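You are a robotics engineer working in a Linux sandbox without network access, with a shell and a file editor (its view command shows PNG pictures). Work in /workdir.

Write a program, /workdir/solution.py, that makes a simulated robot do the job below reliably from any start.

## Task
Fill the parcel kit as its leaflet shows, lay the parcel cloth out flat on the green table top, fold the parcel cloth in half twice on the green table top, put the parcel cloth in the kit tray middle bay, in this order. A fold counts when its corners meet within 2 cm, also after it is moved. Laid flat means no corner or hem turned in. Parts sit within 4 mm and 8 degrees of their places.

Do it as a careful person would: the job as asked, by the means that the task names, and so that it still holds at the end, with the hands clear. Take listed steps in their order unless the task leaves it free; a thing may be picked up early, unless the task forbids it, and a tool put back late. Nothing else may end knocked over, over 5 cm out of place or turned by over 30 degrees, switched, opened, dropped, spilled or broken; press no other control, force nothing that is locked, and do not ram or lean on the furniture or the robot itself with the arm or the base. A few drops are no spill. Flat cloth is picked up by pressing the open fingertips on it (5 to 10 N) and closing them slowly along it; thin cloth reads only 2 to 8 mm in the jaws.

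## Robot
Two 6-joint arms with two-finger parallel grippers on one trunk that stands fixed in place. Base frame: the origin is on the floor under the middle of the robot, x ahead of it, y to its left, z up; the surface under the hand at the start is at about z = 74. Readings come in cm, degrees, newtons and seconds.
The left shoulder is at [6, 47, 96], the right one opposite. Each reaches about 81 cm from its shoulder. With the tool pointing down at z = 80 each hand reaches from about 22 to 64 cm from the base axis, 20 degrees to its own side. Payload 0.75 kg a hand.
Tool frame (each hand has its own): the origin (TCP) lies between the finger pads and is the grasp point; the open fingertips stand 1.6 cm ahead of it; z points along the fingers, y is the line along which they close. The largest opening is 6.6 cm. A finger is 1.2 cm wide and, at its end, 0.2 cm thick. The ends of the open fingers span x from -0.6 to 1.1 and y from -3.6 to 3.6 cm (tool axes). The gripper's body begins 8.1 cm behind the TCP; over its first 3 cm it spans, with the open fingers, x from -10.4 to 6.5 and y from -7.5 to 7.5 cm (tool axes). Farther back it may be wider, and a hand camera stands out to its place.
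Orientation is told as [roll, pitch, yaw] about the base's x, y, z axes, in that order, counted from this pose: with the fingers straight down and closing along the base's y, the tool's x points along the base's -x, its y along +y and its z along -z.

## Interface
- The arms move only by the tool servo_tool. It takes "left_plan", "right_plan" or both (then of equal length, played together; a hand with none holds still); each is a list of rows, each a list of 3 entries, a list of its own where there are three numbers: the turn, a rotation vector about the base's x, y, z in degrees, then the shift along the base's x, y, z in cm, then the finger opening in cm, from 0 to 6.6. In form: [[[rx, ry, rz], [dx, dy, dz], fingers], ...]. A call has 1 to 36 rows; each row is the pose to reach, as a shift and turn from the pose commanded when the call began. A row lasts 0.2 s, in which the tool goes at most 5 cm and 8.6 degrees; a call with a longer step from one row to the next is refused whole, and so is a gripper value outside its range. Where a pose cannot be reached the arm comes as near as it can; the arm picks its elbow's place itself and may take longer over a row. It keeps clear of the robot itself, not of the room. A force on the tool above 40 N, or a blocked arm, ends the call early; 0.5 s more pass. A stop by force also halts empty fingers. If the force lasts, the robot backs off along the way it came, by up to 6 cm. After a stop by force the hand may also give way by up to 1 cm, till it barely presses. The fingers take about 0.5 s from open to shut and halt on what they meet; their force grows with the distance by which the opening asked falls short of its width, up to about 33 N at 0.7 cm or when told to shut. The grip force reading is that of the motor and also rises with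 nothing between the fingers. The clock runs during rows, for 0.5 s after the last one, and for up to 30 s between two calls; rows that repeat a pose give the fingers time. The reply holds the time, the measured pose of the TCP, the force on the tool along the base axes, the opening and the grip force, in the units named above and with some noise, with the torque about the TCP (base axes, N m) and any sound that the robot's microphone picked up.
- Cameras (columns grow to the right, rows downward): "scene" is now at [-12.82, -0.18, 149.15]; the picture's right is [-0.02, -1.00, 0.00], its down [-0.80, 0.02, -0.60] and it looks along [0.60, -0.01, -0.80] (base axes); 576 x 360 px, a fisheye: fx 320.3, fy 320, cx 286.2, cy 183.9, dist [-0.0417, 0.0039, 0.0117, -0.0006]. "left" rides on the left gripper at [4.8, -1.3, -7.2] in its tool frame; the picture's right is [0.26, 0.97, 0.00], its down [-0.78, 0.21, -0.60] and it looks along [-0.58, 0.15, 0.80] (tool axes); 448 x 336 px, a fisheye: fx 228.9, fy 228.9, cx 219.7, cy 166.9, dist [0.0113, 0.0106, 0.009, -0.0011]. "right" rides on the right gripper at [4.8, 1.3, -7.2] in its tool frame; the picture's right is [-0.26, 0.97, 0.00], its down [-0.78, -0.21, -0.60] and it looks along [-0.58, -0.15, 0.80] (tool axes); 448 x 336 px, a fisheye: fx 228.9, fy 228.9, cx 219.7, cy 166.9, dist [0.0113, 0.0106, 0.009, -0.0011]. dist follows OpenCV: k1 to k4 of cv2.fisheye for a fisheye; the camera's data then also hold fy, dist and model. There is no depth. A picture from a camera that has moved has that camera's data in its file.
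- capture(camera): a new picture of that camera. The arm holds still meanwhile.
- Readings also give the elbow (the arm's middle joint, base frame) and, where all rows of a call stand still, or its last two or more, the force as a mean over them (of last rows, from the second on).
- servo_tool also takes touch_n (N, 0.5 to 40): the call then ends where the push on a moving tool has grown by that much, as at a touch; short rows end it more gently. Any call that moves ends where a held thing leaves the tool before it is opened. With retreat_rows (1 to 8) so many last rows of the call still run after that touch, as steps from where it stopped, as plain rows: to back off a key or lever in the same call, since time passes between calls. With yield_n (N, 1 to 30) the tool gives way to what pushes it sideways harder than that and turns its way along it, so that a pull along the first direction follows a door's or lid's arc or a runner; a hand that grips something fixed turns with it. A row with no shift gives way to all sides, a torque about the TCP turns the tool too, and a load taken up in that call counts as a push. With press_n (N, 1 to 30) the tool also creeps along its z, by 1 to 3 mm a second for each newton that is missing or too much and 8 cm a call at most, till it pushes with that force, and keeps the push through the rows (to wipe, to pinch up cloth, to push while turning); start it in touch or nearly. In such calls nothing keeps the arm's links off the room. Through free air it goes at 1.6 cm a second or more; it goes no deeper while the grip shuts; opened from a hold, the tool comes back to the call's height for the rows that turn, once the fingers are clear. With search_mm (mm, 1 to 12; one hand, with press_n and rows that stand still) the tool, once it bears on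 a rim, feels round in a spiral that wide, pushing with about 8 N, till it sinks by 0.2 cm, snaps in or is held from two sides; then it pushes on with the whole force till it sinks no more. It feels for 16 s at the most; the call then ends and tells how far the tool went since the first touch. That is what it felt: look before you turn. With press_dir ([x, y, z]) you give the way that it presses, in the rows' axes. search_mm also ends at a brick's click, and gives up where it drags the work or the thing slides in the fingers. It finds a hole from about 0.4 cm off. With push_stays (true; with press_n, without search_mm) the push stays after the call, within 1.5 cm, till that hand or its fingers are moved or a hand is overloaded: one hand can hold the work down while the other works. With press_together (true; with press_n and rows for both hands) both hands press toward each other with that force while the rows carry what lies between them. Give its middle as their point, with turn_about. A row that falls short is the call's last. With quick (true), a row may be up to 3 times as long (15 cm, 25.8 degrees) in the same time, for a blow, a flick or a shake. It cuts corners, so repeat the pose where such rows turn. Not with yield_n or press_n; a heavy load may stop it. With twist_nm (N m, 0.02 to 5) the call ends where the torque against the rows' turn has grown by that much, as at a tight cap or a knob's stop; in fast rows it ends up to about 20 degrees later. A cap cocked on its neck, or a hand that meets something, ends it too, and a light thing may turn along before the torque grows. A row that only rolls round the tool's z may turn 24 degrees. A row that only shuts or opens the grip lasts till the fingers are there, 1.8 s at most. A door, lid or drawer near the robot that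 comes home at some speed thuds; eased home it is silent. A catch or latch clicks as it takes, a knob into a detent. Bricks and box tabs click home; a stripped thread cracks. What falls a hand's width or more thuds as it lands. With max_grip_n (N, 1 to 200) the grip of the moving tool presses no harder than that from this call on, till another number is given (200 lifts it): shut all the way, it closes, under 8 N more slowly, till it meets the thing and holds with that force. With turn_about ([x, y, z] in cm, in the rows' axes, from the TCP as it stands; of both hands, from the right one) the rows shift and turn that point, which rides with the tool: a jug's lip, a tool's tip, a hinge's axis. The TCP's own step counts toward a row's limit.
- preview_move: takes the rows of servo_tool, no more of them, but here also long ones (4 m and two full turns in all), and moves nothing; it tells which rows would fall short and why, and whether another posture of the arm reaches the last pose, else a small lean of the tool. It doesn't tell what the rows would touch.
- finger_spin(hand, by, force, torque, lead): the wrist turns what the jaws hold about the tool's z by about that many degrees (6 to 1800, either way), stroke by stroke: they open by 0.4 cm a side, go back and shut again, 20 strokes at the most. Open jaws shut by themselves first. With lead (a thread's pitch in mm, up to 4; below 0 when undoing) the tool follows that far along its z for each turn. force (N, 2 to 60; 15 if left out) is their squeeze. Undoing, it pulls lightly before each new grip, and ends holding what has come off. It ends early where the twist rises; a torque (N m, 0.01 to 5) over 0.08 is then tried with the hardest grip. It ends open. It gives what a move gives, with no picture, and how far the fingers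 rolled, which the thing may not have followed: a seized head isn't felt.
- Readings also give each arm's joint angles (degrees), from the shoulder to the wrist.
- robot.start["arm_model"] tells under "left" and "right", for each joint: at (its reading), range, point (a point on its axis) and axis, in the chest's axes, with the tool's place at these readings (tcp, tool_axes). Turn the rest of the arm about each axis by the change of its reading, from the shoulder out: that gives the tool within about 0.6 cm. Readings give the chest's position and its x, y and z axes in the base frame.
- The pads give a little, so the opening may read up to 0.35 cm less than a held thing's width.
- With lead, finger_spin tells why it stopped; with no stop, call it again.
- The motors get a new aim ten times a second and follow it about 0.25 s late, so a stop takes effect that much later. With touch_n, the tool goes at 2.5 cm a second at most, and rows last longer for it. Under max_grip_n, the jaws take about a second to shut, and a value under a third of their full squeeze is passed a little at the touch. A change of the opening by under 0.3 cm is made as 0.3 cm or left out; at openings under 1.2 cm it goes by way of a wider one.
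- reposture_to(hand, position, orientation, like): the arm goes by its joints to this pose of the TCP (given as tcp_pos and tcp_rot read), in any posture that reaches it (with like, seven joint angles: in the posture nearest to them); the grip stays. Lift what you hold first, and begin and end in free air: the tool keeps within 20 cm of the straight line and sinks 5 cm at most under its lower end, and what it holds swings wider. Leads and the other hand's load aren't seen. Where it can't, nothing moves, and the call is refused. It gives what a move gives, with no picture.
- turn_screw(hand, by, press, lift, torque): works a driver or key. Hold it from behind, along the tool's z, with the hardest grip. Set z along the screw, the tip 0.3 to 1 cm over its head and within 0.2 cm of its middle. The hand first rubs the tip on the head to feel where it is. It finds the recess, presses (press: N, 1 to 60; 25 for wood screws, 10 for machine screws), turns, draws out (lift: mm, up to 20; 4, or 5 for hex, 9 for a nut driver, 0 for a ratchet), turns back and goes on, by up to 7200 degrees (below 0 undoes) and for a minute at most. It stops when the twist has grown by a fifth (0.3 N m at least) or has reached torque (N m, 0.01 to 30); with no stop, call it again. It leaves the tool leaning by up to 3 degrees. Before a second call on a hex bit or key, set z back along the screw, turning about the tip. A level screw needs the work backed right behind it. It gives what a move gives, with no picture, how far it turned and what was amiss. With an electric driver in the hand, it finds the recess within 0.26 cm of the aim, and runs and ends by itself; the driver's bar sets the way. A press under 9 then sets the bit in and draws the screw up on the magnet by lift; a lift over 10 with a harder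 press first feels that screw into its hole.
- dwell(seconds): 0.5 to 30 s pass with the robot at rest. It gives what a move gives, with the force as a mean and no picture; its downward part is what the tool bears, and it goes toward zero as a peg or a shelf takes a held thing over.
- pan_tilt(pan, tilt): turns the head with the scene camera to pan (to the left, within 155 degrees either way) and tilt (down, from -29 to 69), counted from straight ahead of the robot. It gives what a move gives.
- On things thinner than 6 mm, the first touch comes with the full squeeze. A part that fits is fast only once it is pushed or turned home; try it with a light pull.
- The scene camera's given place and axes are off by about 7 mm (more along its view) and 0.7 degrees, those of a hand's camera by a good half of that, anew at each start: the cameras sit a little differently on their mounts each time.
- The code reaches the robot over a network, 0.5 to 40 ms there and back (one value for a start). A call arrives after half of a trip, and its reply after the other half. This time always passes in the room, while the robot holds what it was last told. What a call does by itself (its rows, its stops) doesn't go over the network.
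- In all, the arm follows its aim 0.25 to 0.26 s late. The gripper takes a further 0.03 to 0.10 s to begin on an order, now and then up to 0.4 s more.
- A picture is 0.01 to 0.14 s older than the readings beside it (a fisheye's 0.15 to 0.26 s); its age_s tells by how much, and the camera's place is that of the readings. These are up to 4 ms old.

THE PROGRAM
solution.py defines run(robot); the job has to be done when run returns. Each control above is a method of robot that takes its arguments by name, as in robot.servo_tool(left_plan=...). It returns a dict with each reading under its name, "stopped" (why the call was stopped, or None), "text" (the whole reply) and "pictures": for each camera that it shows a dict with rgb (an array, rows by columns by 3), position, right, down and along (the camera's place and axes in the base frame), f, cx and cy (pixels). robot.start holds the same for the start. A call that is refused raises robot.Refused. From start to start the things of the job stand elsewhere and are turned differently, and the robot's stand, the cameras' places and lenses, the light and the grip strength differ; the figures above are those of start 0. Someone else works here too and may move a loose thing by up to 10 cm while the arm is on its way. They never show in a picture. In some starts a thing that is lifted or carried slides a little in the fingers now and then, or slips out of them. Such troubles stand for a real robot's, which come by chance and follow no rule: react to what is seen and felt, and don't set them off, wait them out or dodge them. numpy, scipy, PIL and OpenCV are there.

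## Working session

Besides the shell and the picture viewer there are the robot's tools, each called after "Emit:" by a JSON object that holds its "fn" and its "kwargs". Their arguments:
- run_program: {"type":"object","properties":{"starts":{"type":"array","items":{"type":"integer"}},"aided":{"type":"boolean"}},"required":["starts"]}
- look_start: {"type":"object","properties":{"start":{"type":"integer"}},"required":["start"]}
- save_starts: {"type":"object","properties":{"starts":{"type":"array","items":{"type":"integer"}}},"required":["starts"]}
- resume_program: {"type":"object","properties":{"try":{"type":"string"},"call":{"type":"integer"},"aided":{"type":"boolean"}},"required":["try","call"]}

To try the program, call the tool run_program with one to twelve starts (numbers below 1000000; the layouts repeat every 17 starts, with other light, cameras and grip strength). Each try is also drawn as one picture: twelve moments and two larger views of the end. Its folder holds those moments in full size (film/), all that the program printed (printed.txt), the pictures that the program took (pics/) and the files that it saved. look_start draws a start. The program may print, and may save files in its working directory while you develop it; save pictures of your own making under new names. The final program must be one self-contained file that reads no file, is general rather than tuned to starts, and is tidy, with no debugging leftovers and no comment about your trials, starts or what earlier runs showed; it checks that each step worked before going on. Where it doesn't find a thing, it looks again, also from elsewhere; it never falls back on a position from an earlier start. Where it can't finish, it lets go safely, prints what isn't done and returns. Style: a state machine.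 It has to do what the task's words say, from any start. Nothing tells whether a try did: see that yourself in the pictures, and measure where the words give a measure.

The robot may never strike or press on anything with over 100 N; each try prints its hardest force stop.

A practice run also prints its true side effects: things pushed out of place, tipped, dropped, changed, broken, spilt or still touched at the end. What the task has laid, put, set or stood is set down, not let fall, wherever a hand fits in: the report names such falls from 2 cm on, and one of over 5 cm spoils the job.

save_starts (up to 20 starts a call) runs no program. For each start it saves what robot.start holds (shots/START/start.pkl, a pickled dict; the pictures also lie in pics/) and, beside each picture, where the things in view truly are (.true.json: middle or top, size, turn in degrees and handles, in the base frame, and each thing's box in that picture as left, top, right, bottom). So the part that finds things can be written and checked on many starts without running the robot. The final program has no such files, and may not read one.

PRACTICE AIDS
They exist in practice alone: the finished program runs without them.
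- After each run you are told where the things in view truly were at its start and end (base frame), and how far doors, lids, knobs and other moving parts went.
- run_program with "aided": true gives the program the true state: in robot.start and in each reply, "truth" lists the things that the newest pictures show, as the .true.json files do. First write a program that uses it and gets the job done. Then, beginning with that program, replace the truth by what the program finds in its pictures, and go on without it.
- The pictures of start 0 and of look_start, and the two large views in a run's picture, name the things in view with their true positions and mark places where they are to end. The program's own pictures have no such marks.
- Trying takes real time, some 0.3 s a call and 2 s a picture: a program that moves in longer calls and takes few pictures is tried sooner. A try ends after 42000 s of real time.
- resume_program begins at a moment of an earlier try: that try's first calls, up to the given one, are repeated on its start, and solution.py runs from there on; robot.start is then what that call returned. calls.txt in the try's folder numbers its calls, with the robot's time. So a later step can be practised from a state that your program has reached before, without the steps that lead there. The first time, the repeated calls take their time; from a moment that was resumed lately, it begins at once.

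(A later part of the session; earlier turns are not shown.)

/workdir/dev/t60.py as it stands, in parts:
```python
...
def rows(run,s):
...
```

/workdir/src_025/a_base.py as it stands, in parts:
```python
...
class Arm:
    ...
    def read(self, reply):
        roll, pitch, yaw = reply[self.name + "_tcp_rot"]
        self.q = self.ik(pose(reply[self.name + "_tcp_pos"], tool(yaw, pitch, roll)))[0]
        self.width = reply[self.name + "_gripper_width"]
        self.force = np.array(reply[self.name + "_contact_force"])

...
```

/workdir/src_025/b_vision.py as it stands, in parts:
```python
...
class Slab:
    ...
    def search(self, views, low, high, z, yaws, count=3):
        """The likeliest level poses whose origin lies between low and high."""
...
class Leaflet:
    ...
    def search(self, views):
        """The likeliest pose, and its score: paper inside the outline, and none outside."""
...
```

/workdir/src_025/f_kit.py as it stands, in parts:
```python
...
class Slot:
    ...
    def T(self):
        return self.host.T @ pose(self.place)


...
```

View /workdir/pics/a.png

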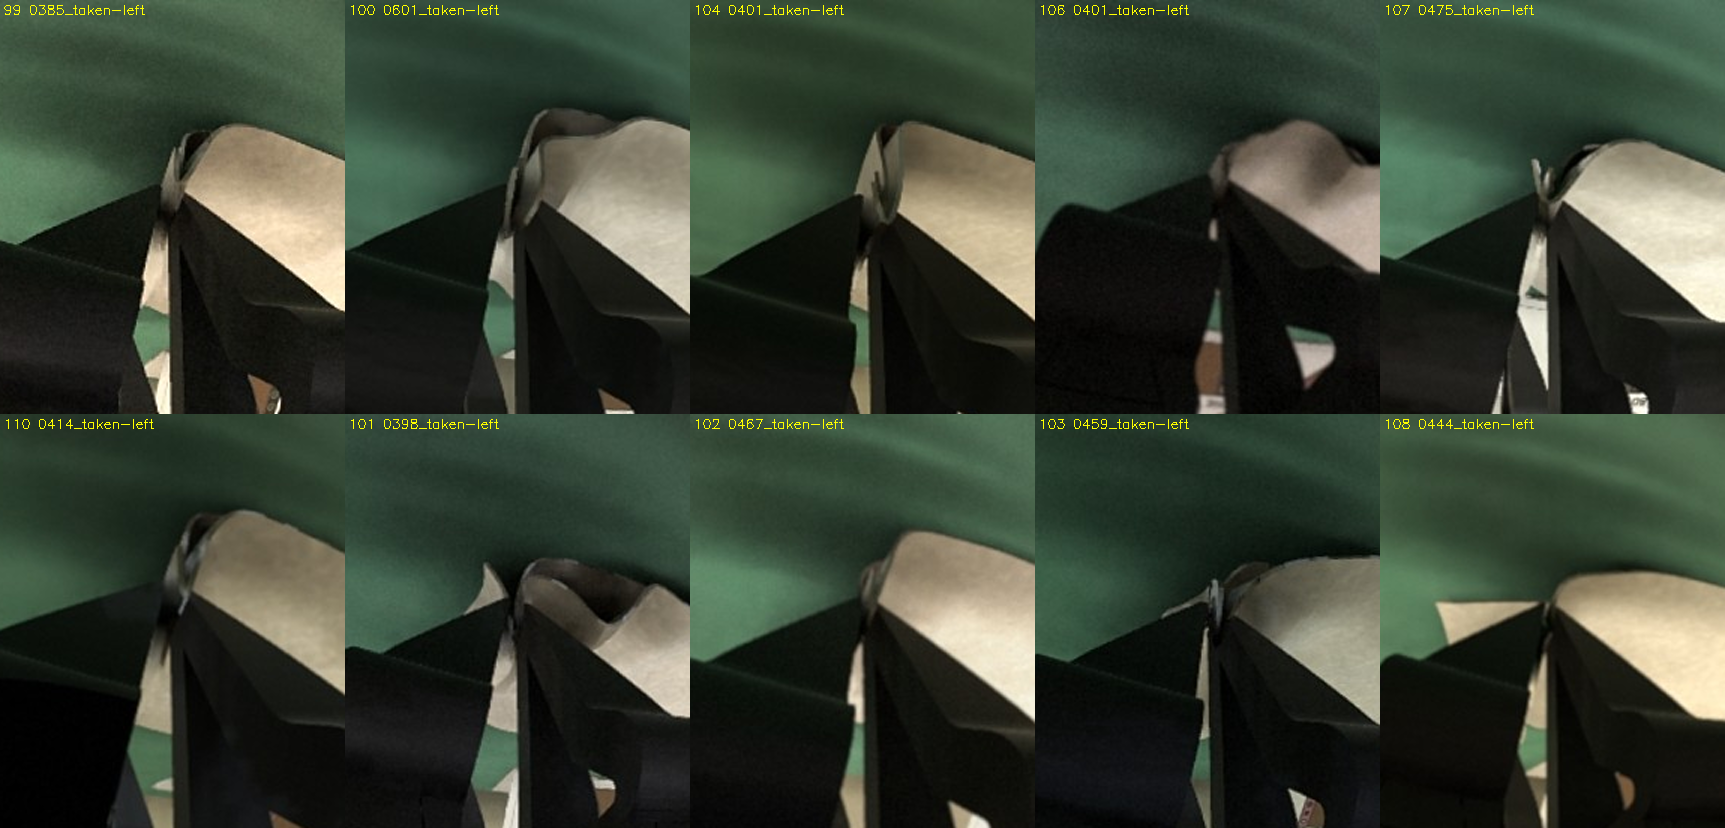

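```bash
cd /workdir && cat > dev/t62.py <<'E'
# second fold details
import sys,numpy as np,json,re
from t60 import rows
np.set_printoptions(suppress=True,linewidth=220,precision=1,floatmode='fixed',sign=' ')
for s in sys.argv[2].split():
    d=f'/workdir/runs/{sys.argv[1]}_start{s}/'; R=rows(sys.argv[1],s); T={json.loads(l)[0]:json.loads(l) for l in open(d+'trace.txt')}
    if not any(r[0]=='before' for r in R): continue
    k=min(i for i,r in enumerate(R) if r[0]=='before'); G={}
    for r in R[k:]: G.setdefault(r[0],r)
    L=open(d+'log.txt').read(); n0=G['before'][1]
    C=G['before'][2]; ear=[i for i in range(4) if C[i,1]<C[:,1].mean()]; tail=[i for i in range(4) if i not in ear]; ear.sort(key=lambda i:C[i,0]); tail.sort(key=lambda i:C[i,0])
    ns=[n for n in sorted(T) if n>n0]; shut=next(n for n in ns if T[n][2][0][3]<2); P=np.array(T[shut][2][0]); C0=np.array(T[shut-1][1]); C1=np.array(T[shut][1])
    print('==',s,[r[2] for r in R[k:] if r[0]=='lift' and 'left' in r[2]])
    print('  pinch: pad-tip x',P[0]-C0[ear,0],'y',P[1]-C0[ear,1],'z0',C0[ear,2]-74,'tail moved',(C1-C0)[tail,1],'| tips-pad y',C1[ear,1]-P[1],'z',C1[ear,2]-74)
    if 'aim' in G and 'folded' in G:
        A=G['aim'][2]; cor=[float(x) for x in re.search(r'XP aim.*corner \[(.*?)\]',L)[1].split()]
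        rel=max(n for n in ns if n<G['folded'][1] and T[n][2][0][3]<1.2); P=np.array(T[rel][2][0]); C2=np.array(T[rel][1]); F=G['folded'][2]; W=G['looked'][2]
        print('  aim err',cor-A[tail[0],:2],'release pad-c0',P[:2]-C2[tail[0],:2],'tips-pad y',C2[ear,1]-P[1],'z',C2[ear,2]-74,'| opened',F[ear,1]-P[1],'wiped',W[ear,1]-P[1],'c0',W[tail[0],1]-P[1],'x',W[ear,0]-W[tail[0],0])
E
cd dev; python3 t62.py 025 "99 100 101 102 103 104 106 107 108 109 110"; grep -n -A3 '^\[41[789] ' ../runs/025_start110/log.txt | cut -c1-400 | head -20; sed -n 415,422p ../runs/025_start110/calls.txt | cut -c1-300
```

```text
== 99 ['0 ((left 4.70 0.41) (right 4.70 0.27))']
  pinch: pad-tip x [ 2.1  1.4] y [ 3.6  3.7] z0 [ 0.1  0.1] tail moved [-0.7 -0.7] | tips-pad y [ 0.1  0.2] z [ 0.3  0.1]
  aim err [ 0.1 -0.1] release pad-c0 [ 2.1 -4.1] tips-pad y [ 0.0  0.1] z [ 1.7  1.4] | opened [ 4.5  3.1] wiped [ 4.4  3.7] c0 3.9300000000000006 x [-0.6  0.0]
== 100 ['0 ((left 4.70 0.38) (right 4.70 0.90))']
  pinch: pad-tip x [ 2.8  2.0] y [ 4.1  3.9] z0 [ 0.5  0.1] tail moved [-1.1 -0.9] | tips-pad y [-0.5 -0.2] z [ 1.1  0.2]
  aim err [ 0.1  1.1] release pad-c0 [ 2.3 -2.7] tips-pad y [ 0.1 -0.2] z [ 2.8  1.7] | opened [ 4.8  2.8] wiped [ 5.5  3.4] c0 2.5299999999999994 x [-0.7 -0.7]
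== 101 ['0 ((left 4.70 0.22) (right 4.70 0.40))', '1 ((left 5.10 0.94))', '2 ((left 5.50 0.49))']
  pinch: pad-tip x [ 2.2  1.4] y [ 3.8  3.6] z0 [ 0.2  0.1] tail moved [-0.6 -0.6] | tips-pad y [-0.0 -0.1] z [ 0.2  0.1]
  aim err [ 0.2  0.7] release pad-c0 [ 2.4 -3.2] tips-pad y [ 0.1 -1.7] z [ 2.3  1.2] | opened [ 5.5 -0.1] wiped [ 6.1  5.5] c0 2.920000000000001 x [ 1.5  1.3]
== 102 ['0 ((left 4.70 0.25) (right 4.70 1.05))']
  pinch: pad-tip x [ 2.3  1.2] y [ 4.2  3.8] z0 [ 0.2  0.1] tail moved [-0.4 -0.4] | tips-pad y [-0.4 -0.2] z [ 0.2  0.2]
  aim err [ 0.0  0.8] release pad-c0 [ 2.1 -2.6] tips-pad y [-0.1 -0.1] z [ 1.5  1.3] | opened [ 2.7  1.3] wiped [ 3.0  1.7] c0 2.5500000000000007 x [ 0.1  0.5]
== 103 ['0 ((left 4.70 0.26) (right 4.70 0.24))']
  pinch: pad-tip x [ 2.4  1.2] y [ 4.1  3.9] z0 [ 0.1  0.1] tail moved [-1.0 -0.9] | tips-pad y [-0.2 -0.1] z [ 0.1  0.2]
  aim err [-0.1  0.4] release pad-c0 [ 2.5 -3.6] tips-pad y [-0.1 -0.1] z [ 1.7  1.6] | opened [ 6.2  1.7] wiped [ 6.1  3.7] c0 3.4100000000000006 x [-0.1  0.3]
== 104 ['0 ((left 4.70 0.37) (right 4.70 0.93))']
  pinch: pad-tip x [ 2.3  1.8] y [ 3.4  3.9] z0 [ 0.4  0.1] tail moved [-0.4 -0.4] | tips-pad y [-0.6 -0.5] z [ 1.4  0.3]
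  aim err [ 0.2  0.9] release pad-c0 [ 2.3 -2.5] tips-pad y [-0.0 -0.0] z [ 2.1  1.5] | opened [ 3.7  1.6] wiped [ 3.7  2.8] c0 2.2399999999999998 x [-0.3 -0.2]
== 106 ['0 ((left 4.70 0.34) (right 4.70 0.40))']
  pinch: pad-tip x [ 2.0  1.7] y [ 4.0  3.8] z0 [ 0.4  0.2] tail moved [-0.5 -0.5] | tips-pad y [ 0.0  0.1] z [ 0.4  0.1]
  aim err [-0.1  0.1] release pad-c0 [ 1.8 -3.4] tips-pad y [ 0.1  0.2] z [ 1.8  1.3] | opened [ 4.2  2.8] wiped [ 4.9  4.1] c0 3.3999999999999995 x [ 0.1 -0.1]
== 107 ['0 ((left 4.70 0.42) (right 4.70 0.87))']
  pinch: pad-tip x [ 2.6  1.8] y [ 3.9  3.9] z0 [ 0.3  0.1] tail moved [-0.4 -0.3] | tips-pad y [-0.8 -0.2] z [ 0.5  0.1]
  aim err [-0.0  0.5] release pad-c0 [ 1.6 -4.6] tips-pad y [-0.8 -0.2] z [ 1.7  1.1] | opened [ 4.6  1.4] wiped [ 4.6  3.3] c0 4.4 x [-0.8 -0.8]
== 108 ['0 ((left 4.70 0.23) (right 4.70 0.36))', '1 ((left 5.10 0.26))']
  pinch: pad-tip x [ 1.9  0.1] y [ 3.7  3.5] z0 [ 0.1  0.1] tail moved [-0.7 -0.5] | tips-pad y [ 0.0 -3.6] z [ 0.1  0.1]
  aim err [ 0.2  0.6] release pad-c0 [ 2.5 -3.2] tips-pad y [ 0.1 -7.2] z [ 1.5  1.1] | opened [ 4.2 -6.4] wiped [ 5.1 -6.6] c0 3.3000000000000003 x [  1.9  16.7]
== 109 ['0 ((left 4.70 0.44) (right 4.70 0.22))']
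  pinch: pad-tip x [ 2.6  1.6] y [ 3.7  3.7] z0 [ 0.1  0.1] tail moved [-0.5 -0.4] | tips-pad y [-0.2  0.0] z [ 0.2  0.1]
  aim err [-3.5  2.9] release pad-c0 [-1.6 -1.5] tips-pad y [-0.1 -0.0] z [ 1.5  1.1] | opened [ 3.9  2.9] wiped [ 3.5  2.7] c0 1.1000000000000005 x [-4.6 -4.4]
== 110 ['0 ((left 4.70 0.36) (right 4.70 0.52))', '0 ((left 4.40 0.36) (right 4.40 0.18))', '0 ((left 4.40 0.26) (right 4.40 0.24))', '0 ((left 4.40 0.20) (right 4.40 0.18))', '0 ((left 4.40 0.28) (right 4.40 0.20))', '0 ((left 4.40 0.18) (right 4.40 0.18))']
  pinch: pad-tip x [ 2.5  1.8] y [ 3.8  4.0] z0 [ 0.5  0.5] tail moved [-0.5 -0.4] | tips-pad y [-0.6 -0.1] z [ 0.8  0.4]
420:[419 778] stopped stopped in row 5 (right hand): the force on the tool passed its limit at 40 N (the readings are from after the
421:[419 778] RETRY a move was stopped: stopped in row 5 (right hand): the force on the tool passed its limit at 40 N (the readings are from after the stop); the commanded pose is now the measured one
422:[419 778] STATE regain CHECKPOINT 419 32.33 8.20 778.10
423-[423 784] did regain min 45.18
424-[423 784] STATE inspect CHECKPOINT 423 30.29 7.12 784.20
425-[425 791] slab kit tray 98 0.28 P(37.73 -43.51 76.84|x -1.4|z -0.005 0.006 1.000)
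415 772.2 s servo_tool
416 772.2 s capture
417 774.8 s servo_tool
418 776.7 s servo_tool
419 778.1 s servo_tool
420 779.3 s servo_tool
421 781.4 s servo_tool
422 782.5 s servo_tool
```

```bash
cd /workdir && cat src/d_rig.py | grep -v '^$' | head -330
```

```text
# ---------------------------------------------------------------- the robot in its room
class Thing:
    """Something on the table or in a hand; T is None while its place is not known."""
    def __init__(self, shape, T=None):
        self.shape, self.T, self.placed = shape, T, False
        self.handled = 0
    def distance(self, points):
        return self.shape.distance(apply(inv(self.T), points))
    @property
    def middle(self):
        return apply(self.T, self.shape.length / 2 * Z) if isinstance(self.shape, Part) else pos(self.T)
    @property
    def top(self):
        return TABLE + (27 if self.shape is LEAFLET else 10)
    @property
    def standing(self):
        return self.T[2, 2] > 0.9
class Rig:
    """Moves the arms clear of what is known to stand about, and takes pictures."""
    def __init__(self, robot):
        self.robot = robot
        self.arms = self.left, self.right = [Arm(name, robot.start) for name in ("left", "right")]
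        self.things = []
        self.calibration = self.reference = None
    def other(self, arm):
        return self.left if arm is self.right else self.right
    def call(self, name, **arguments):
        try:
            reply = getattr(self.robot, name)(**arguments)
        except self.robot.Refused as refusal:
            raise Retry(f"{name} was refused: {refusal}")
        dbg.STATE['n'] += 1; dbg.STATE['t'] = reply.get('time', dbg.STATE['t']); dbg.STATE['truth'] = reply.get('truth') or dbg.STATE.get('truth')  # DBG
        if reply.get('stopped'): log('stopped', reply['stopped'][:110])  # DBG
        if "left_tcp_pos" in reply:
            for arm in self.arms:
                arm.read(reply)
                if reply.get("stopped"):
                    arm.resync()
        dbg.trace(self, name)  # DBG
        return reply
    # ------------------------------------------------------------ moving
    def follow(self, paths, free=True, openings=None, cloth=None, **options):
        """Plays joint paths together, the fingers going evenly to any openings; free: nothing is to be touched.
        With cloth ("held" or "pressed") the move goes on after a finger has lost touch with it.
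        """
        count = max(len(path) for path in paths.values()) + 1
        grips = {arm: np.full(count, arm.grip) for arm in paths}
        for arm, opening in (openings or {}).items():
            arm.grip = opening
            grips[arm] = np.interp(np.arange(count), (-1, count - 2), (arm.width, opening)).clip(0, OPEN)
        paths = {arm: np.vstack([path] + [path[-1]] * (count - len(path))) for arm, path in paths.items()}
        plans = {arm: arm.commands(path) for arm, path in paths.items()}
        starts, done, shortfalls = {arm: arm.joints for arm in paths}, 0, 0
        while done < count:
            rows = {arm: self.rows(arm, poses[done:done + 36], grips[arm][done:]) for arm, poses in plans.items()}
            length = min(len(r) for r in rows.values())
            reply = self.call("servo_tool", **{arm.name + "_plan": r[:length] for arm, r in rows.items()}, **options)
            slip = cloth and re.search(r"row (\d+).*left the tool", reply["stopped"] or "")
            if slip:
                for arm in paths if cloth == "pressed" else ():
                    arm.command = arm.fk(arm.q)
                done += max(1, min(int(slip[1]), length - 1))
                continue
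            if reply["stopped"]:
                return reply["stopped"]
            for arm, r in rows.items():
                spin, shift, _ = r[length - 1]
                arm.command = pose(pos(arm.command) + shift, rot(spin) @ arm.command[:3, :3])
            if any(norm(pos(arm.command) - pos(arm.fk(arm.q))) > 5 for arm in paths):
                for arm in paths:
                    arm.resync()
                shortfalls += 1
                log('short', done, length, count, [arm.tcp for arm in paths])  # DBG
                if not cloth or shortfalls > 8:
                    return "the arm fell short"
                gaps = sum(norm(pos(poses[done:done + length]) - pos(arm.command)) for arm, poses in plans.items())
                length = min(gaps.argmin() + 2, count - done - 1)
            done += length
        for arm, path in paths.items():
            if free:
                arm.learn(path[-1] - (path[-4] if count > 3 else starts[arm]))
        return None
    @staticmethod
    def rows(arm, poses, grips):
        """Servo rows to as many of these poses as one call can take."""
        rows, last = [], np.zeros(6)
        for T, grip in zip(poses, grips):
            row = np.r_[rotvec(T[:3, :3] @ arm.command[:3, :3].T), pos(T) - pos(arm.command)]
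            excess = max(norm(row[:3] - last[:3]) / 8.4, norm(row[3:] - last[3:]) / 4.9)
            if excess > 1 and rows:
                break
            last = row / max(excess, 1)
            rows.append([last[:3].tolist(), last[3:].tolist(), float(grip)])
        return rows
    def must(self, paths, **options):
        stopped = self.follow(paths, **options)
        if stopped:
            raise Retry(f"a move was stopped: {stopped}")
    def slide(self, arm, *poses, step=3.0, **options):
        """Moves the tool straight through these poses."""
        self.must({arm: self.way(arm, poses, step)}, **options)
    @staticmethod
    def way(arm, poses, step):
        path = np.vstack([arm.line(A, B, step) for A, B in zip([arm.tcp, *poses], poses)])
        if np.abs(np.diff(np.vstack([arm.joints, path]), axis=0)).max() > 40:
            raise Retry(f"the {arm.name} arm cannot go that way")
        return path
    def glide(self, stops, step=2.0, force=0, **options):
        """Moves the tools in step with each other, each straight through its list of poses, pressing down with any force."""
        stops = {arm: [arm.tcp, *poses] for arm, poses in stops.items()}
        legs = {arm: [(A, pos(B) - pos(A), rotvec(B[:3, :3] @ A[:3, :3].T)) for A, B in zip(poses, poses[1:])]
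                for arm, poses in stops.items()}
        rows = np.max([[max(norm(shift) / step, norm(spin) / 6, 1e-3) for _, shift, spin in own]
                       for own in legs.values()], 0)
        ends = np.r_[0, np.cumsum(rows)]
        moments = np.interp(eased(ends[-1]) * ends[-1], ends, np.arange(len(ends)))
        paths = {}
        for arm, own in legs.items():
            index = np.minimum(moments.astype(int), len(own) - 1)
            poses = [pose(pos(own[k][0]) + s * own[k][1], rot(s * own[k][2]) @ own[k][0][:3, :3])
                     for k, s in zip(index, moments - index)]
            paths[arm] = arm.ik(np.array(poses))[0]
            if np.abs(np.diff(np.vstack([arm.joints, paths[arm]]), axis=0)).max() > 40:
                raise Retry(f"the {arm.name} arm cannot go that way")
            if force:
                paths[arm] = np.array([arm.pressing(q, force) for q in paths[arm]])
        self.must(paths, **options)
    def settle(self, arm, T, point=(0, 0, 0), within=0.06):
        """Corrects the last bit, until this point of the tool is over its place at T."""
        for _ in range(4):
            miss = apply(arm.tcp, point) - apply(T, point)
            log('settle', miss) if VERBOSE else 0  # DBG
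            if norm(miss * (1, 1, 0.3)) < within:
                return
            self.must({arm: arm.ik(T)[0][None]})
    def fingers(self, openings, force=200, step=OPEN):
        """Opens or shuts the fingers by so many cm a row; tells whether nothing stopped them."""
        for attempt in range(3):
            count = int(np.ceil(max(abs(opening - arm.width) for arm, opening in openings.items()) / step))
            plans = {}
            for arm, opening in openings.items():
                arm.grip = float(np.clip(opening, 0, OPEN))
                widths = np.r_[np.linspace(min(arm.width, OPEN), arm.grip, count + 1)[1:], arm.grip].clip(0)
                plans[arm.name + "_plan"] = [[[0, 0, 0], [0, 0, 0], width] for width in widths.tolist()]
            if not self.call("servo_tool", max_grip_n=force, **plans)["stopped"]:
                return attempt == 0
        raise Retry("the fingers keep being stopped")
    # ------------------------------------------------------------ keeping clear
    def clearance(self, arm, poses, opening=None, ignore=(), alone=False, loaded=False):
        """For each tool pose, the arm's least distance from the things, the stand and the other arm."""
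        centres, radii = arm.balls(poses, max(arm.width, arm.grip) if opening is None else opening)
        allowance = 2.0 * (radii == 0)
        if loaded and arm.load:
            skin = arm.load.shape.skin
            centres = np.concatenate([centres, apply(poses @ arm.held, skin)], -2)
            radii, allowance = (np.r_[values, np.zeros(len(skin))] for values in (radii, allowance))
        above = (centres[..., 2] - radii - TABLE + allowance).min(-1)
        gaps = box_distance(centres - np.mean(STAND, 0), (STAND[1] - STAND[0]) / 2)
        carried = [a.load for a in self.arms]
        for thing in self.things:
            if thing.T is not None and thing not in ignore and thing not in carried:
                near = centres[..., 2] - radii < thing.top + 4
                gaps[near] = np.minimum(gaps[near], thing.distance(centres[near]))
        least = np.minimum((gaps - radii).min(-1), above)
        other = self.other(arm)
        if not alone and norm(pos(other.tcp) - pos(other.park)) > 8:
            least = np.minimum(least, apart((centres, radii), other.balls(other.tcp, other.width)))
        return least
    def effort(self, arm, poses, starts, opening, ignore):
        """What it costs to bring the tool from starts to poses; infinite where it cannot."""
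        (q, margin), (q_start, margin_start) = arm.ik(poses), arm.ik(starts)
        margin = np.minimum(margin, margin_start)
        able = (margin > 1) & (np.abs(q - q_start).max(-1) < 60)
        gaps = np.full(len(poses), np.inf)
        for share in (0,) if starts is poses else (0, 0.25, 1):
            if able.any():
                ways = shifted(poses[able], share * (pos(starts) - pos(poses))[able])
                gaps[able] = np.minimum(gaps[able], self.clearance(arm, ways, opening, ignore, alone=True))
                able &= gaps > 0.05
        return np.where(able, 1.2 * np.maximum(0, 1.8 - gaps) ** 2 + np.maximum(0, 1 - margin / 10)
                        + np.abs(q[:, 5] - arm.joints[5]) / 250, np.inf)
    def route(self, arm, goal, ignore=()):
        """A joint path to the goal that keeps clear of everything."""
        here, end = arm.tcp, arm.ik(goal)[0]
        ends = self.clearance(arm, np.array([here, goal]), ignore=ignore, loaded=True)
        def raised(T, height):
            inward = np.arange(0, 13, 2)[:, None] * unit((arm.shoulder - pos(T)) * (1, 1, 0))
            poses = shifted(T, (max(0, height - T[2, 3]) * Z + inward) * (height > T[2, 3]))
            return poses[(arm.ik(poses)[1] > -1).argmax()]
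        def ways():
            yield arm.sweep(arm.joints, end)
            middles = [None] + [arm.ik(pose(arm.shoulder + turn(2, yaw) @ (out, 0, up), tool(yaw)))[0]
                                for out, up in ((28, 8), (22, 14)) for yaw in
                                heading(pos(np.array([here, goal])) - arm.shoulder)]
            for middle, height in itertools.product(middles, (89, 94, 99, 104, 110)):
                A, B = raised(here, height), raised(goal, height)
                stops, margins = arm.ik(np.array([A, B]))
                if margins.min() > -2:
                    stops = stops if middle is None else [stops[0], middle, stops[1]]
                    yield np.vstack([arm.line(here, A)] * int(A[2, 3] > here[2, 3])
                                    + [arm.sweep(a, b) for a, b in zip(stops, stops[1:])]
                                    + [arm.line(B, goal)] * int(B[2, 3] > goal[2, 3]))
        best = (-np.inf, None)
        for path in ways():
            fine = np.vstack([path, (path + np.vstack([arm.joints, path[:-1]])) / 2])
            poses = arm.fk(fine)
            wanted = np.minimum(3.0, np.min([gap + 0.12 * norm(pos(poses) - pos(T))
                                             for gap, T in zip(ends, (here, goal))], 0))
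            spare = (self.clearance(arm, poses, ignore=ignore, loaded=True) - wanted).min()
            if spare > -0.3:
                return path
            best = max(best, (spare, path), key=lambda entry: entry[0])
        log('route: tight', best[0], ends, here, goal)  # DBG
        if best[0] < -1.5:
            raise Retry(f"no free way for the {arm.name} arm")
        return best[1]
    def go(self, arm, goal, ignore=()):
        self.must({arm: self.route(arm, goal, ignore)})
    def go_all(self, goals):
        """Moves the arms to their goals, together where their ways keep apart."""
        if len(goals) == 2:
            try:
                paths = {arm: self.route(arm, goal) for arm, goal in goals.items()}
            except Retry:
                paths = None
            if paths:
                rows = np.arange(max(map(len, paths.values())))
                balls = [arm.balls(arm.fk(path[np.minimum(rows, len(path) - 1)]), OPEN) for arm, path in paths.items()]
                if apart(*balls).min() > 3:
                    return self.must(paths)
        for arm in sorted(goals, key=lambda a: -self.clearance(a, goals[a][None])[0]):
            self.go(arm, goals[arm])
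    def rise(self, arm):
        """Lifts the tool out from among the things."""
        T = arm.tcp
        if T[2, 3] < 88:
            way = unit(Z - T[:3, 2]) * (90 - T[2, 3])
            self.follow({arm: self.way(arm, [shifted(T, way)], 2.0)})
    def park(self, *arms):
        self.go_all({arm: arm.park for arm in arms if norm(pos(arm.tcp) - pos(arm.park)) > 3})
    # ------------------------------------------------------------ looking
    def picture(self, arm=None):
        """A view from this arm's camera, or from the head."""
        name = arm.name if arm else "scene"
        picture = self.call("capture", camera=name)["pictures"][name]
        if arm:
            view = View(picture, arm.tcp @ arm.mount, self.reference)
            view.arm, view.q = arm, arm.q
            view.hide_fingers(arm.tcp, arm.width)
            if arm.width > OPEN - 0.2:
                arm.sight = copy.copy(view)
                view.hidden = view.hidden.copy()
        else:
            self.calibration = self.calibration or Calibration(self.arms, camera_pose(picture))
            view = View(picture, self.calibration.scene, self.reference)
            self.reference = view.reference
        for seen in self.arms:
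            if seen is not arm:
                centres, radii = seen.balls(seen.tcp, seen.width)
                view.hide_balls(centres, np.maximum(radii, 0.5))
        return view
    def viewpoint(self, arm, target, distance, yaws=range(-165, 181, 15), pitches=(15, 0, 30, -15, -30, -45),
                  rolls=(0,), points=None):
        """A tool pose from which the camera has the target, and most of the points, in the free part of its picture."""
        angles = mesh(yaws, pitches, rolls)
        R = tool(*angles.T)
        poses = pose(target - R @ (distance * unit(np.array([-0.25, 0, 1])) + pos(arm.mount)), R)
        q, margin = arm.ik(poses)
        cost = (np.abs(q - arm.joints).max(1) / 90 + np.abs(angles[:, 1] - pitches[0]) / 30
                + 100 * (margin < 3) + 100 * (self.clearance(arm, poses, loaded=True) < 3))
        for k in np.flatnonzero(cost < 100) if points is not None else ():
            arm.sight.frame = poses[k] @ arm.mount
            cost[k] += 20 * (1 - arm.sight.sees(points).mean())
        return poses[cost.argmin()] if cost.min() < 100 else None
def apart(one, two):
    """The least gap between two sets of balls."""
    (a, ra), (b, rb) = one, two
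    square = (a * a).sum(-1)[..., None] + (b * b).sum(-1)[..., None, :] - 2 * a @ np.swapaxes(b, -1, -2)
    return (np.sqrt(np.maximum(square, 0)) - ra[:, None] - rb).min((-1, -2))
```

```bash
cd /workdir/dev && cat > t63.py <<'E'
# second fold: traces
import sys,numpy as np,json,re
from t60 import rows
np.set_printoptions(suppress=True,linewidth=220,precision=1,floatmode='fixed',sign=' ')
for s in sys.argv[2].split():
    d=f'/workdir/runs/{sys.argv[1]}_start{s}/'; R=rows(sys.argv[1],s); T={json.loads(l)[0]:json.loads(l) for l in open(d+'trace.txt')}
    k=min(i for i,r in enumerate(R) if r[0]=='before'); G={}
    for r in R[k:]: G.setdefault(r[0],r)
    print('==',s)
    for n in sorted(T):
        if G['before'][1]-1<=n<=G['looked'][1] and T[n][2][0][2]<90:
            C=np.array(T[n][1]); L,Rr=T[n][2]
            print(' ',n,'L %5.1f %4.1f w%.1f R %5.1f w%.1f| y'%(L[1],L[2]-74,L[3],Rr[1],Rr[3]),C[[1,0,3,2],1],'z',C[[1,0,3,2],2]-74)
E
python3 t63.py 025 "99 100 102 103 107" | cut -c1-110
```

```text
== 99
  380 L  -5.7  1.4 w4.7 R  -5.3 w4.7| y [34.4 34.7 -7.1 -7.2] z [ 0.1  0.3  0.1  0.1]
  381 L  -5.7  0.8 w4.7 R  -5.1 w4.7| y [34.4 34.6 -7.1 -7.2] z [ 0.1  0.3  0.1  0.1]
  382 L  -5.7  0.3 w4.7 R  -5.2 w4.7| y [34.4 34.6 -7.1 -7.2] z [ 0.1  0.3  0.1  0.1]
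  383 L  -3.5  0.4 w0.4 R  -3.0 w0.4| y [33.7 33.9 -3.4 -3.3] z [ 0.1  0.2  0.3  0.1]
  384 L  -3.3  2.2 w0.4 R  -2.9 w0.3| y [33.7 33.9 -3.3 -3.1] z [ 0.1  0.2  2.0  1.8]
  386 L   2.1  5.6 w0.4 R   2.6 w0.3| y [ 8.3  8.5  2.2  2.3] z [ 0.1  0.2  5.4  5.1]
  388 L   4.5  1.9 w0.4 R   5.5 w0.3| y [ 8.4  8.6  4.5  4.6] z [ 0.1  0.1  1.7  1.4]
  389 L   5.6  1.9 w2.4 R   6.6 w2.4| y [ 8.4  8.6  5.5  5.3] z [ 0.1  0.1  2.2  1.7]
  390 L   6.5 10.9 w2.4 R   7.6 w2.4| y [ 8.4  8.6  9.0  7.6] z [ 0.1  0.1  1.5  2.0]
  392 L   6.5 11.0 w2.4 R  -6.4 w2.4| y [ 8.4  8.6  9.0  7.6] z [ 0.1  0.1  1.5  2.0]
  393 L   2.4  4.3 w1.0 R  -6.6 w2.4| y [ 8.4  8.6  9.0  7.6] z [ 0.1  0.1  1.5  2.0]
  394 L   2.4  0.9 w0.9 R  -6.6 w2.4| y [ 8.4  8.6  9.0  7.6] z [ 0.1  0.1  1.5  2.0]
  395 L   2.5  0.4 w0.9 R  -6.6 w2.4| y [ 8.5  8.7  9.1  7.7] z [ 0.1  0.1  1.5  2.0]
  396 L   2.4  0.4 w0.9 R  -6.6 w2.4| y [ 8.5  8.7  9.1  7.6] z [ 0.1  0.1  1.5  2.0]
  397 L   4.9  0.5 w6.6 R  -6.6 w2.4| y [ 8.4  8.6  9.0  7.5] z [ 0.1  0.1  1.5  2.0]
  398 L   4.9  8.2 w6.6 R  -6.6 w2.4| y [ 8.4  8.6  8.9  7.5] z [ 0.1  0.1  1.5  2.0]
  399 L   2.2  3.9 w1.0 R  -6.7 w2.4| y [ 8.4  8.6  8.9  7.5] z [ 0.1  0.1  1.5  2.0]
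  400 L   2.1  0.9 w1.0 R  -6.7 w2.4| y [ 8.4  8.6  8.9  7.5] z [ 0.1  0.1  1.5  2.0]
  401 L   2.1  0.4 w0.8 R  -6.6 w2.4| y [ 8.4  8.6  8.9  7.6] z [ 0.1  0.1  1.5  1.9]
  402 L   4.9  0.5 w6.6 R  -6.6 w2.4| y [ 8.1  8.3  9.1  8.6] z [ 0.1  0.2  0.5  0.6]
  403 L   4.8  8.0 w6.6 R  -6.7 w2.4| y [ 8.2  8.4  8.9  8.2] z [ 0.1  0.1  1.2  1.6]
== 100
  596 L  -5.2  1.5 w4.7 R  -5.2 w4.7| y [34.7 34.4 -7.1 -6.9] z [ 0.1  0.6  0.5  0.1]
  597 L  -5.2  0.8 w4.7 R  -5.5 w4.7| y [34.7 34.4 -7.1 -6.9] z [ 0.1  0.6  0.5  0.1]
  598 L  -5.1  0.4 w4.7 R  -5.5 w4.7| y [34.7 34.4 -7.0 -6.8] z [ 0.1  0.6  0.5  0.1]
  599 L  -2.9  0.7 w0.4 R  -3.2 w1.0| y [33.8 33.3 -3.4 -3.1] z [ 0.1  0.6  1.1  0.2]
  600 L  -2.8  2.3 w0.4 R  -3.3 w0.9| y [33.8 33.3 -3.3 -3.0] z [ 0.1  0.6  2.7  1.8]
  602 L   2.2  5.5 w0.4 R   2.4 w0.9| y [ 7.2  6.7  1.8  1.9] z [ 0.1  0.7  6.1  5.1]
  604 L   4.3  1.6 w0.4 R   4.4 w0.9| y [ 7.4  6.9  4.3  4.0] z [ 0.1  0.5  2.8  1.7]
  605 L   5.5  1.7 w2.5 R   5.7 w2.2| y [ 7.4  6.9  6.2  5.7] z [ 0.2  0.6  3.8  2.8]
  606 L   6.6 10.5 w2.5 R   6.8 w2.5| y [ 7.4  6.9  9.0  7.0] z [ 0.1  0.1  0.7  2.7]
  608 L   6.5 10.6 w2.5 R  -7.2 w2.5| y [ 7.4  6.9  9.0  7.0] z [ 0.1  0.1  0.7  2.7]
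  609 L   1.8  4.0 w0.9 R  -7.2 w2.5| y [ 7.4  6.9  9.0  7.0] z [ 0.1  0.1  0.7  2.7]
  610 L   1.4  1.0 w0.9 R  -7.2 w2.5| y [ 7.4  6.9  9.0  7.2] z [ 0.1  0.1  0.7  2.5]
  611 L   1.4  0.4 w0.9 R  -7.3 w2.5| y [ 7.4  6.9  9.2  7.4] z [ 0.1  0.1  0.7  2.2]
  612 L   4.2  0.5 w6.6 R  -7.3 w2.5| y [ 7.5  7.0  9.4  7.6] z [ 0.1  0.1  0.8  2.1]
  613 L   4.1  7.9 w6.6 R  -7.3 w2.5| y [ 7.5  7.1  9.5  7.6] z [ 0.1  0.1  0.8  2.1]
  614 L   1.4  3.9 w0.9 R  -7.3 w2.5| y [ 7.5  7.1  9.5  7.6] z [ 0.1  0.1  0.8  2.1]
  615 L   1.7  0.7 w0.9 R  -7.3 w2.5| y [ 7.5  7.1  9.5  7.6] z [ 0.1  0.1  0.8  2.1]
  616 L   1.6  0.5 w0.9 R  -7.3 w2.5| y [ 7.4  7.0  9.3  7.2] z [ 0.1  0.1  0.8  2.4]
  617 L   4.3  0.6 w6.6 R  -7.3 w2.5| y [ 7.3  6.8  9.7  8.1] z [ 0.1  0.1  0.9  0.6]
  618 L   4.2  8.3 w6.6 R  -7.3 w2.5| y [ 7.3  6.8  9.7  7.6] z [ 0.1  0.1  0.9  1.7]
== 102
  462 L  -5.1  1.3 w4.7 R  -5.6 w4.7| y [34.8 34.3 -7.2 -6.8] z [ 0.2  0.6  0.2  0.1]
  463 L  -5.2  0.7 w4.7 R  -5.7 w4.7| y [34.8 34.3 -7.2 -6.8] z [ 0.2  0.6  0.2  0.1]
  464 L  -5.2  0.5 w4.7 R  -5.7 w4.7| y [34.8 34.3 -7.1 -6.7] z [ 0.2  0.6  0.2  0.1]
  465 L  -2.9  0.5 w0.4 R  -3.5 w1.1| y [34.4 33.9 -3.3 -3.1] z [ 0.2  0.6  0.2  0.2]
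  466 L  -2.7  2.2 w0.2 R  -3.5 w1.1| y [34.4 33.9 -3.0 -2.9] z [ 0.3  0.7  1.9  1.9]
  468 L   4.3  5.5 w0.2 R   4.4 w1.0| y [ 10.9  10.3   4.2   4.2] z [ 0.2  0.6  5.5  5.3]
  470 L   7.3  1.5 w0.2 R   7.6 w1.0| y [ 10.5   9.9   7.2   7.2] z [ 0.3  0.9  1.5  1.3]
  471 L   8.5  1.6 w2.4 R   8.9 w2.5| y [ 10.6  10.1   9.1   8.6] z [ 0.2  0.6  2.2  0.7]
  472 L   9.5 10.6 w2.4 R   9.7 w2.5| y [ 10.6  10.1  10.0   8.6] z [ 0.2  0.5  1.9  0.6]
  474 L   9.4 10.7 w2.4 R  -4.3 w2.5| y [ 10.6  10.1  10.0   8.6] z [ 0.2  0.5  1.9  0.6]
  475 L   5.1  4.0 w0.8 R  -4.6 w2.5| y [ 10.6  10.1  10.0   8.6] z [ 0.2  0.5  1.9  0.6]
  476 L   4.8  1.1 w0.8 R  -4.6 w2.5| y [ 10.6  10.1  10.0   8.6] z [ 0.2  0.5  1.8  0.6]
  477 L   5.0  0.5 w0.8 R  -4.6 w2.5| y [ 10.7  10.1  10.0   8.8] z [ 0.2  0.5  1.9  0.6]
  478 L   7.6  0.6 w6.6 R  -4.6 w2.5| y [ 10.6  10.1  10.5   9.0] z [ 0.1  0.3  1.5  0.6]
  479 L   7.7  7.6 w6.6 R  -4.6 w2.5| y [ 10.7  10.1  10.2   9.0] z [ 0.2  0.4  1.7  0.6]
  480 L   4.8  3.9 w0.8 R  -4.6 w2.5| y [ 10.7  10.1  10.2   9.0] z [ 0.2  0.4  1.7  0.6]
  481 L   4.9  1.0 w0.8 R  -4.6 w2.5| y [ 10.7  10.1  10.2   9.0] z [ 0.2  0.4  1.7  0.6]
  482 L   4.9  0.5 w0.8 R  -4.6 w2.5| y [ 10.5  10.0   9.9   9.1] z [ 0.2  0.6  1.9  0.7]
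  483 L   7.6  0.6 w6.6 R  -4.6 w2.5| y [ 10.3   9.8  10.4   9.0] z [ 0.1  0.3  0.9  0.6]
  484 L   7.6  8.0 w6.6 R  -4.6 w2.5| y [ 10.4   9.9  10.3   9.0] z [ 0.1  0.3  1.3  0.6]
== 103
  454 L  -5.4  1.7 w4.7 R  -5.1 w4.7| y [34.5 34.4 -7.2 -7.0] z [ 0.5  0.5  0.1  0.1]
  455 L  -5.2  0.7 w4.7 R  -5.3 w4.7| y [34.5 34.4 -7.2 -7.0] z [ 0.5  0.5  0.1  0.1]
  456 L  -5.3  0.5 w4.8 R  -5.2 w4.7| y [34.5 34.4 -7.2 -7.0] z [ 0.5  0.5  0.1  0.1]
  457 L  -3.2  0.6 w0.3 R  -2.9 w0.4| y [33.6 33.4 -3.3 -3.2] z [ 0.6  0.5  0.1  0.2]
  458 L  -3.1  2.0 w0.3 R  -2.8 w0.2| y [33.6 33.4 -3.2 -3.2] z [ 0.6  0.5  1.5  1.7]
  460 L   1.7  5.8 w0.3 R   2.9 w0.2| y [ 6.3  6.3  1.6  1.7] z [ 0.5  0.5  5.5  5.5]
  462 L   2.8  1.8 w0.2 R   4.6 w0.2| y [ 6.4  6.3  2.6  2.6] z [ 0.4  0.8  1.7  1.6]
  463 L   3.8  1.6 w2.4 R   5.7 w2.4| y [ 6.3  6.3  2.7  3.0] z [ 0.5  0.7  2.2  1.6]
  464 L   4.9 10.2 w2.4 R   6.8 w2.4| y [ 6.4  6.4  9.0  4.5] z [ 0.1  0.1  1.1  1.4]
  466 L   4.9 10.2 w2.4 R  -7.3 w2.4| y [ 6.4  6.4  9.0  4.5] z [ 0.1  0.1  1.1  1.4]
  467 L   0.7  4.2 w1.0 R  -7.3 w2.4| y [ 6.4  6.4  9.0  4.5] z [ 0.1  0.1  1.1  1.4]
  468 L   0.3  1.1 w0.8 R  -7.4 w2.4| y [ 6.4  6.4  9.1  4.7] z [ 0.1  0.1  1.1  1.3]
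  469 L   0.5  0.4 w0.8 R  -7.4 w2.4| y [ 6.5  6.5  9.2  4.8] z [ 0.1  0.1  1.1  1.2]
  470 L   0.4  0.4 w0.8 R  -7.4 w2.4| y [ 6.5  6.5  9.2  4.8] z [ 0.1  0.1  1.1  1.2]
  471 L   2.8  0.5 w6.6 R  -7.4 w2.4| y [ 6.3  6.3  9.0  4.8] z [ 0.2  0.1  1.1  1.1]
  472 L   2.9  7.6 w6.6 R  -7.4 w2.4| y [ 6.4  6.3  9.0  4.8] z [ 0.2  0.1  1.1  1.1]
  473 L   0.3  4.0 w0.9 R  -7.5 w2.4| y [ 6.4  6.3  9.0  4.8] z [ 0.2  0.1  1.1  1.1]
  474 L   0.6  0.7 w0.9 R  -7.5 w2.4| y [ 6.4  6.3  9.0  5.5] z [ 0.2  0.1  1.1  1.0]
  475 L   0.5  0.5 w0.9 R  -7.5 w2.4| y [ 6.3  6.3  8.9  5.5] z [ 0.2  0.1  1.1  1.0]
  476 L   3.1  0.6 w6.6 R  -7.5 w2.4| y [ 6.2  6.1  8.9  6.6] z [ 0.1  0.1  1.0  0.6]
  477 L   3.2  7.8 w6.6 R  -7.5 w2.4| y [ 6.2  6.2  8.9  6.5] z [ 0.1  0.1  1.1  0.5]
== 107
  470 L  -5.3  1.5 w4.7 R  -5.1 w4.7| y [34.1 34.5 -7.2 -7.0] z [ 0.1  0.3  0.3  0.1]
  471 L  -5.3  0.9 w4.7 R  -4.9 w4.7| y [34.1 34.5 -7.2 -7.0] z [ 0.1  0.3  0.3  0.1]
  472 L  -5.2  0.5 w4.7 R  -5.0 w4.7| y [34.1 34.5 -7.0 -7.0] z [ 0.1  0.3  0.3  0.1]
  473 L  -3.2  0.6 w0.5 R  -2.8 w0.9| y [33.8 34.0 -3.9 -3.3] z [ 0.1  0.3  0.5  0.1]
  474 L  -3.0  1.8 w0.4 R  -2.7 w0.9| y [33.8 34.0 -3.8 -3.1] z [ 0.1  0.3  1.6  1.3]
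  476 L   2.2  5.6 w0.4 R   2.4 w0.9| y [ 7.8  8.1  1.4  1.9] z [ 0.1  0.3  5.7  5.1]
  478 L   5.0  1.6 w0.4 R   5.3 w0.9| y [ 9.2  9.6  4.2  4.7] z [ 0.1  0.3  1.7  1.1]
  479 L   6.3  1.2 w2.4 R   6.6 w2.4| y [ 9.2  9.6  5.3  5.5] z [ 0.1  0.2  3.0  2.1]
  480 L   7.3  9.8 w2.4 R   7.0 w2.4| y [ 9.2  9.6  9.5  6.3] z [ 0.1  0.2  1.6  2.0]
  482 L   7.2  9.8 w2.4 R  -6.8 w2.4| y [ 9.2  9.6  9.5  6.3] z [ 0.1  0.2  1.6  2.0]
  483 L   2.8  4.1 w1.0 R  -6.9 w2.4| y [ 9.2  9.6  9.5  6.3] z [ 0.1  0.2  1.6  2.0]
  484 L   2.8  0.9 w0.9 R  -6.9 w2.4| y [ 9.2  9.6  9.5  6.3] z [ 0.1  0.2  1.6  2.0]
  485 L   3.0  0.4 w0.9 R  -6.9 w2.4| y [ 9.2  9.6  9.5  6.4] z [ 0.1  0.2  1.6  2.0]
  486 L   2.9  0.4 w0.9 R  -6.9 w2.4| y [ 9.2  9.6  9.5  6.4] z [ 0.1  0.2  1.6  2.0]
  487 L   5.4  0.5 w6.6 R  -6.9 w2.4| y [ 9.2  9.6  9.4  6.5] z [ 0.1  0.2  1.7  2.0]
  488 L   5.6  7.5 w6.6 R  -7.0 w2.4| y [ 9.2  9.6  9.4  6.6] z [ 0.1  0.2  1.7  2.0]
  489 L   2.6  3.6 w0.9 R  -7.0 w2.4| y [ 9.2  9.6  9.4  6.6] z [ 0.1  0.2  1.7  2.0]
  490 L   2.4  1.1 w0.9 R  -7.0 w2.4| y [ 9.2  9.6  9.5  6.8] z [ 0.1  0.2  1.7  2.0]
  491 L   2.4  0.6 w0.9 R  -7.0 w2.4| y [ 9.2  9.6  9.5  7.0] z [ 0.1  0.2  1.7  2.0]
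  492 L   5.0  0.6 w6.6 R  -7.0 w2.4| y [ 9.1  9.3  9.8  8.6] z [ 0.1  0.2  0.5  0.6]
  493 L   5.2  7.7 w6.6 R  -7.0 w2.4| y [ 9.1  9.3  9.6  8.3] z [ 0.1  0.3  1.2  1.6]
```

```bash
cd /workdir/dev && cat > t64.py <<'E'
# first fold: stages
import sys,numpy as np,json,re
from t60 import rows
np.set_printoptions(suppress=True,linewidth=220,precision=1,floatmode='fixed',sign=' ')
for s in sys.argv[2].split():
    d=f'/workdir/runs/{sys.argv[1]}_start{s}/'; R=rows(sys.argv[1],s); T={json.loads(l)[0]:json.loads(l) for l in open(d+'trace.txt')}
    G={}
    for r in R: G.setdefault(r[0],r)
    if 'f-released' not in G: continue
    n=G['f-taken'][1]; m=max(k for k in T if k<n and T[k][2][0][3]>4); C=np.array(T[m][1]); C1=np.array(T[min(k for k in T if k>m)][1])
    for side,(i,j) in enumerate(((0,1),(3,2))):
        P=T[m][2][side]; o=lambda name:(G[name][2][j]-G[name][2][i])[[0,2]]
        print(s if not side else '   ','LR'[side],'pad-mid %5.2f'%(P[0]-(C[i,0]+C[j,0])/2),'moved',(C1-C)[[i,j],0],'z0',C[[i,j],2]-74,'| hang',o('f-hanging'),'z %.1f'%G['f-hanging'][2][i,2],'grazed',o('f-grazed'),'landed',o('f-landed'),'released',o('f-released'))
E
python3 t64.py 025 "99 100 101 102 103 104 106 107 108 109 110"
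```

```text
99 L pad-mid  0.45 moved [ 1.7 -1.3] z0 [ 0.4  0.1] | hang [ 2.1  0.3] z 4.5 grazed [ 2.1  0.0] landed [ 0.9  0.0] released [ 1.0 -0.2]
    R pad-mid  0.41 moved [ 2.2 -1.3] z0 [ 0.1  0.1] | hang [ 0.5  0.1] z 4.4 grazed [ 1.3  0.0] landed [ 0.8  0.0] released [ 0.8  0.0]
100 L pad-mid  0.37 moved [ 2.0 -1.4] z0 [ 0.3  0.3] | hang [ 1.0 -0.1] z 4.5 grazed [ 0.8  0.0] landed [ 0.4 -0.4] released [ 0.5 -0.5]
    R pad-mid  0.22 moved [ 1.8 -1.5] z0 [ 0.1  0.7] | hang [ 3.3  0.1] z 4.4 grazed [ 2.0  0.0] landed [ 0.8 -0.4] released [ 0.8 -0.4]
101 L pad-mid  0.36 moved [ 1.9 -1.3] z0 [ 0.5  0.1] | hang [ 2.0  0.2] z 4.4 grazed [ 1.3 -0.2] landed [ 1.1 -0.4] released [ 1.1 -0.4]
    R pad-mid  0.28 moved [ 1.5 -1.9] z0 [ 0.1  0.1] | hang [ 0.7  0.0] z 4.2 grazed [ 0.8  0.0] landed [ 0.7 -0.1] released [ 0.8 -0.1]
102 L pad-mid  0.00 moved [ 1.9 -1.6] z0 [ 0.7  0.1] | hang [ 0.6 -0.2] z 4.5 grazed [ 1.3  0.0] landed [ 1.1 -0.4] released [ 1.1 -0.4]
    R pad-mid  0.35 moved [ 1.2 -2.0] z0 [ 0.1  0.1] | hang [ 0.9  0.1] z 3.8 grazed [ 1.3  0.0] landed [ 1.1 -0.1] released [ 1.1 -0.1]
103 L pad-mid  0.19 moved [ 1.9 -1.5] z0 [ 0.5  0.1] | hang [ 1.0  0.1] z 5.2 grazed [ 1.4  0.7] landed [ 1.2  0.0] released [ 1.1  0.0]
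    R pad-mid  0.34 moved [ 1.2 -1.3] z0 [ 0.1  0.1] | hang [ 1.2  0.1] z 5.6 grazed [ 0.4  0.0] landed [ 1.1  0.0] released [ 1.2  0.1]
104 L pad-mid  0.13 moved [ 2.9 -1.7] z0 [ 0.1  0.1] | hang [ 1.4 -2.1] z 6.5 grazed [-1.7 -0.3] landed [-1.4 -0.1] released [-1.4 -0.1]
    R pad-mid  0.16 moved [ 1.7 -1.8] z0 [ 0.3  0.1] | hang [ 1.4 -0.1] z 4.2 grazed [ 0.2 -0.1] landed [ 0.6 -0.3] released [ 0.6 -0.3]
106 L pad-mid -0.13 moved [ 1.8 -1.8] z0 [ 0.3  0.1] | hang [ 1.3  0.2] z 4.0 grazed [ 1.3  0.0] landed [ 0.7 -0.4] released [ 0.8 -0.4]
    R pad-mid -0.00 moved [ 2.0 -1.6] z0 [ 0.2  0.2] | hang [ 0.7 -0.2] z 4.7 grazed [ 0.7 -0.1] landed [ 0.4 -0.2] released [ 0.4 -0.2]
107 L pad-mid -0.48 moved [ 1.3 -1.7] z0 [ 0.1  0.1] | hang [ 1.8  0.1] z 4.5 grazed [ 1.3  0.0] landed [ 0.5 -0.3] released [ 0.5 -0.2]
    R pad-mid -0.23 moved [ 1.1 -1.9] z0 [ 0.1  0.6] | hang [ 2.1  0.1] z 3.7 grazed [ 1.3  0.0] landed [ 0.8 -0.2] released [ 0.8 -0.2]
108 L pad-mid  0.34 moved [ 1.8 -1.7] z0 [ 0.3  0.1] | hang [ 0.5  0.1] z 5.0 grazed [ 0.4  0.0] landed [ 1.9 -0.1] released [ 1.9 -0.1]
    R pad-mid  0.39 moved [ 1.7 -1.4] z0 [ 0.1  0.1] | hang [ 0.9  0.1] z 5.6 grazed [ 1.1  0.0] landed [ 1.4  0.0] released [ 1.3  0.0]
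109 L pad-mid -0.10 moved [ 2.6 -2.0] z0 [ 0.5  0.1] | hang [ 1.5 -1.7] z 6.9 grazed [ 2.7 -0.9] landed [ 0.7 -0.6] released [ 0.8 -0.6]
    R pad-mid  0.42 moved [ 1.4 -1.4] z0 [ 0.1  0.1] | hang [ 0.4  0.3] z 5.0 grazed [ 0.5  0.0] landed [ 1.1  0.0] released [ 1.1  0.0]
110 L pad-mid  0.12 moved [ 1.7 -1.7] z0 [ 0.3  0.1] | hang [ 2.4 -0.2] z 4.8 grazed [ 0.5  0.0] landed [ 0.3 -0.3] released [ 0.4 -0.3]
    R pad-mid  0.04 moved [ 1.6 -2.0] z0 [ 0.1  0.1] | hang [ 0.0  0.2] z 3.9 grazed [ 0.6  0.0] landed [ 0.7  0.0] released [ 0.7 -0.1]
```

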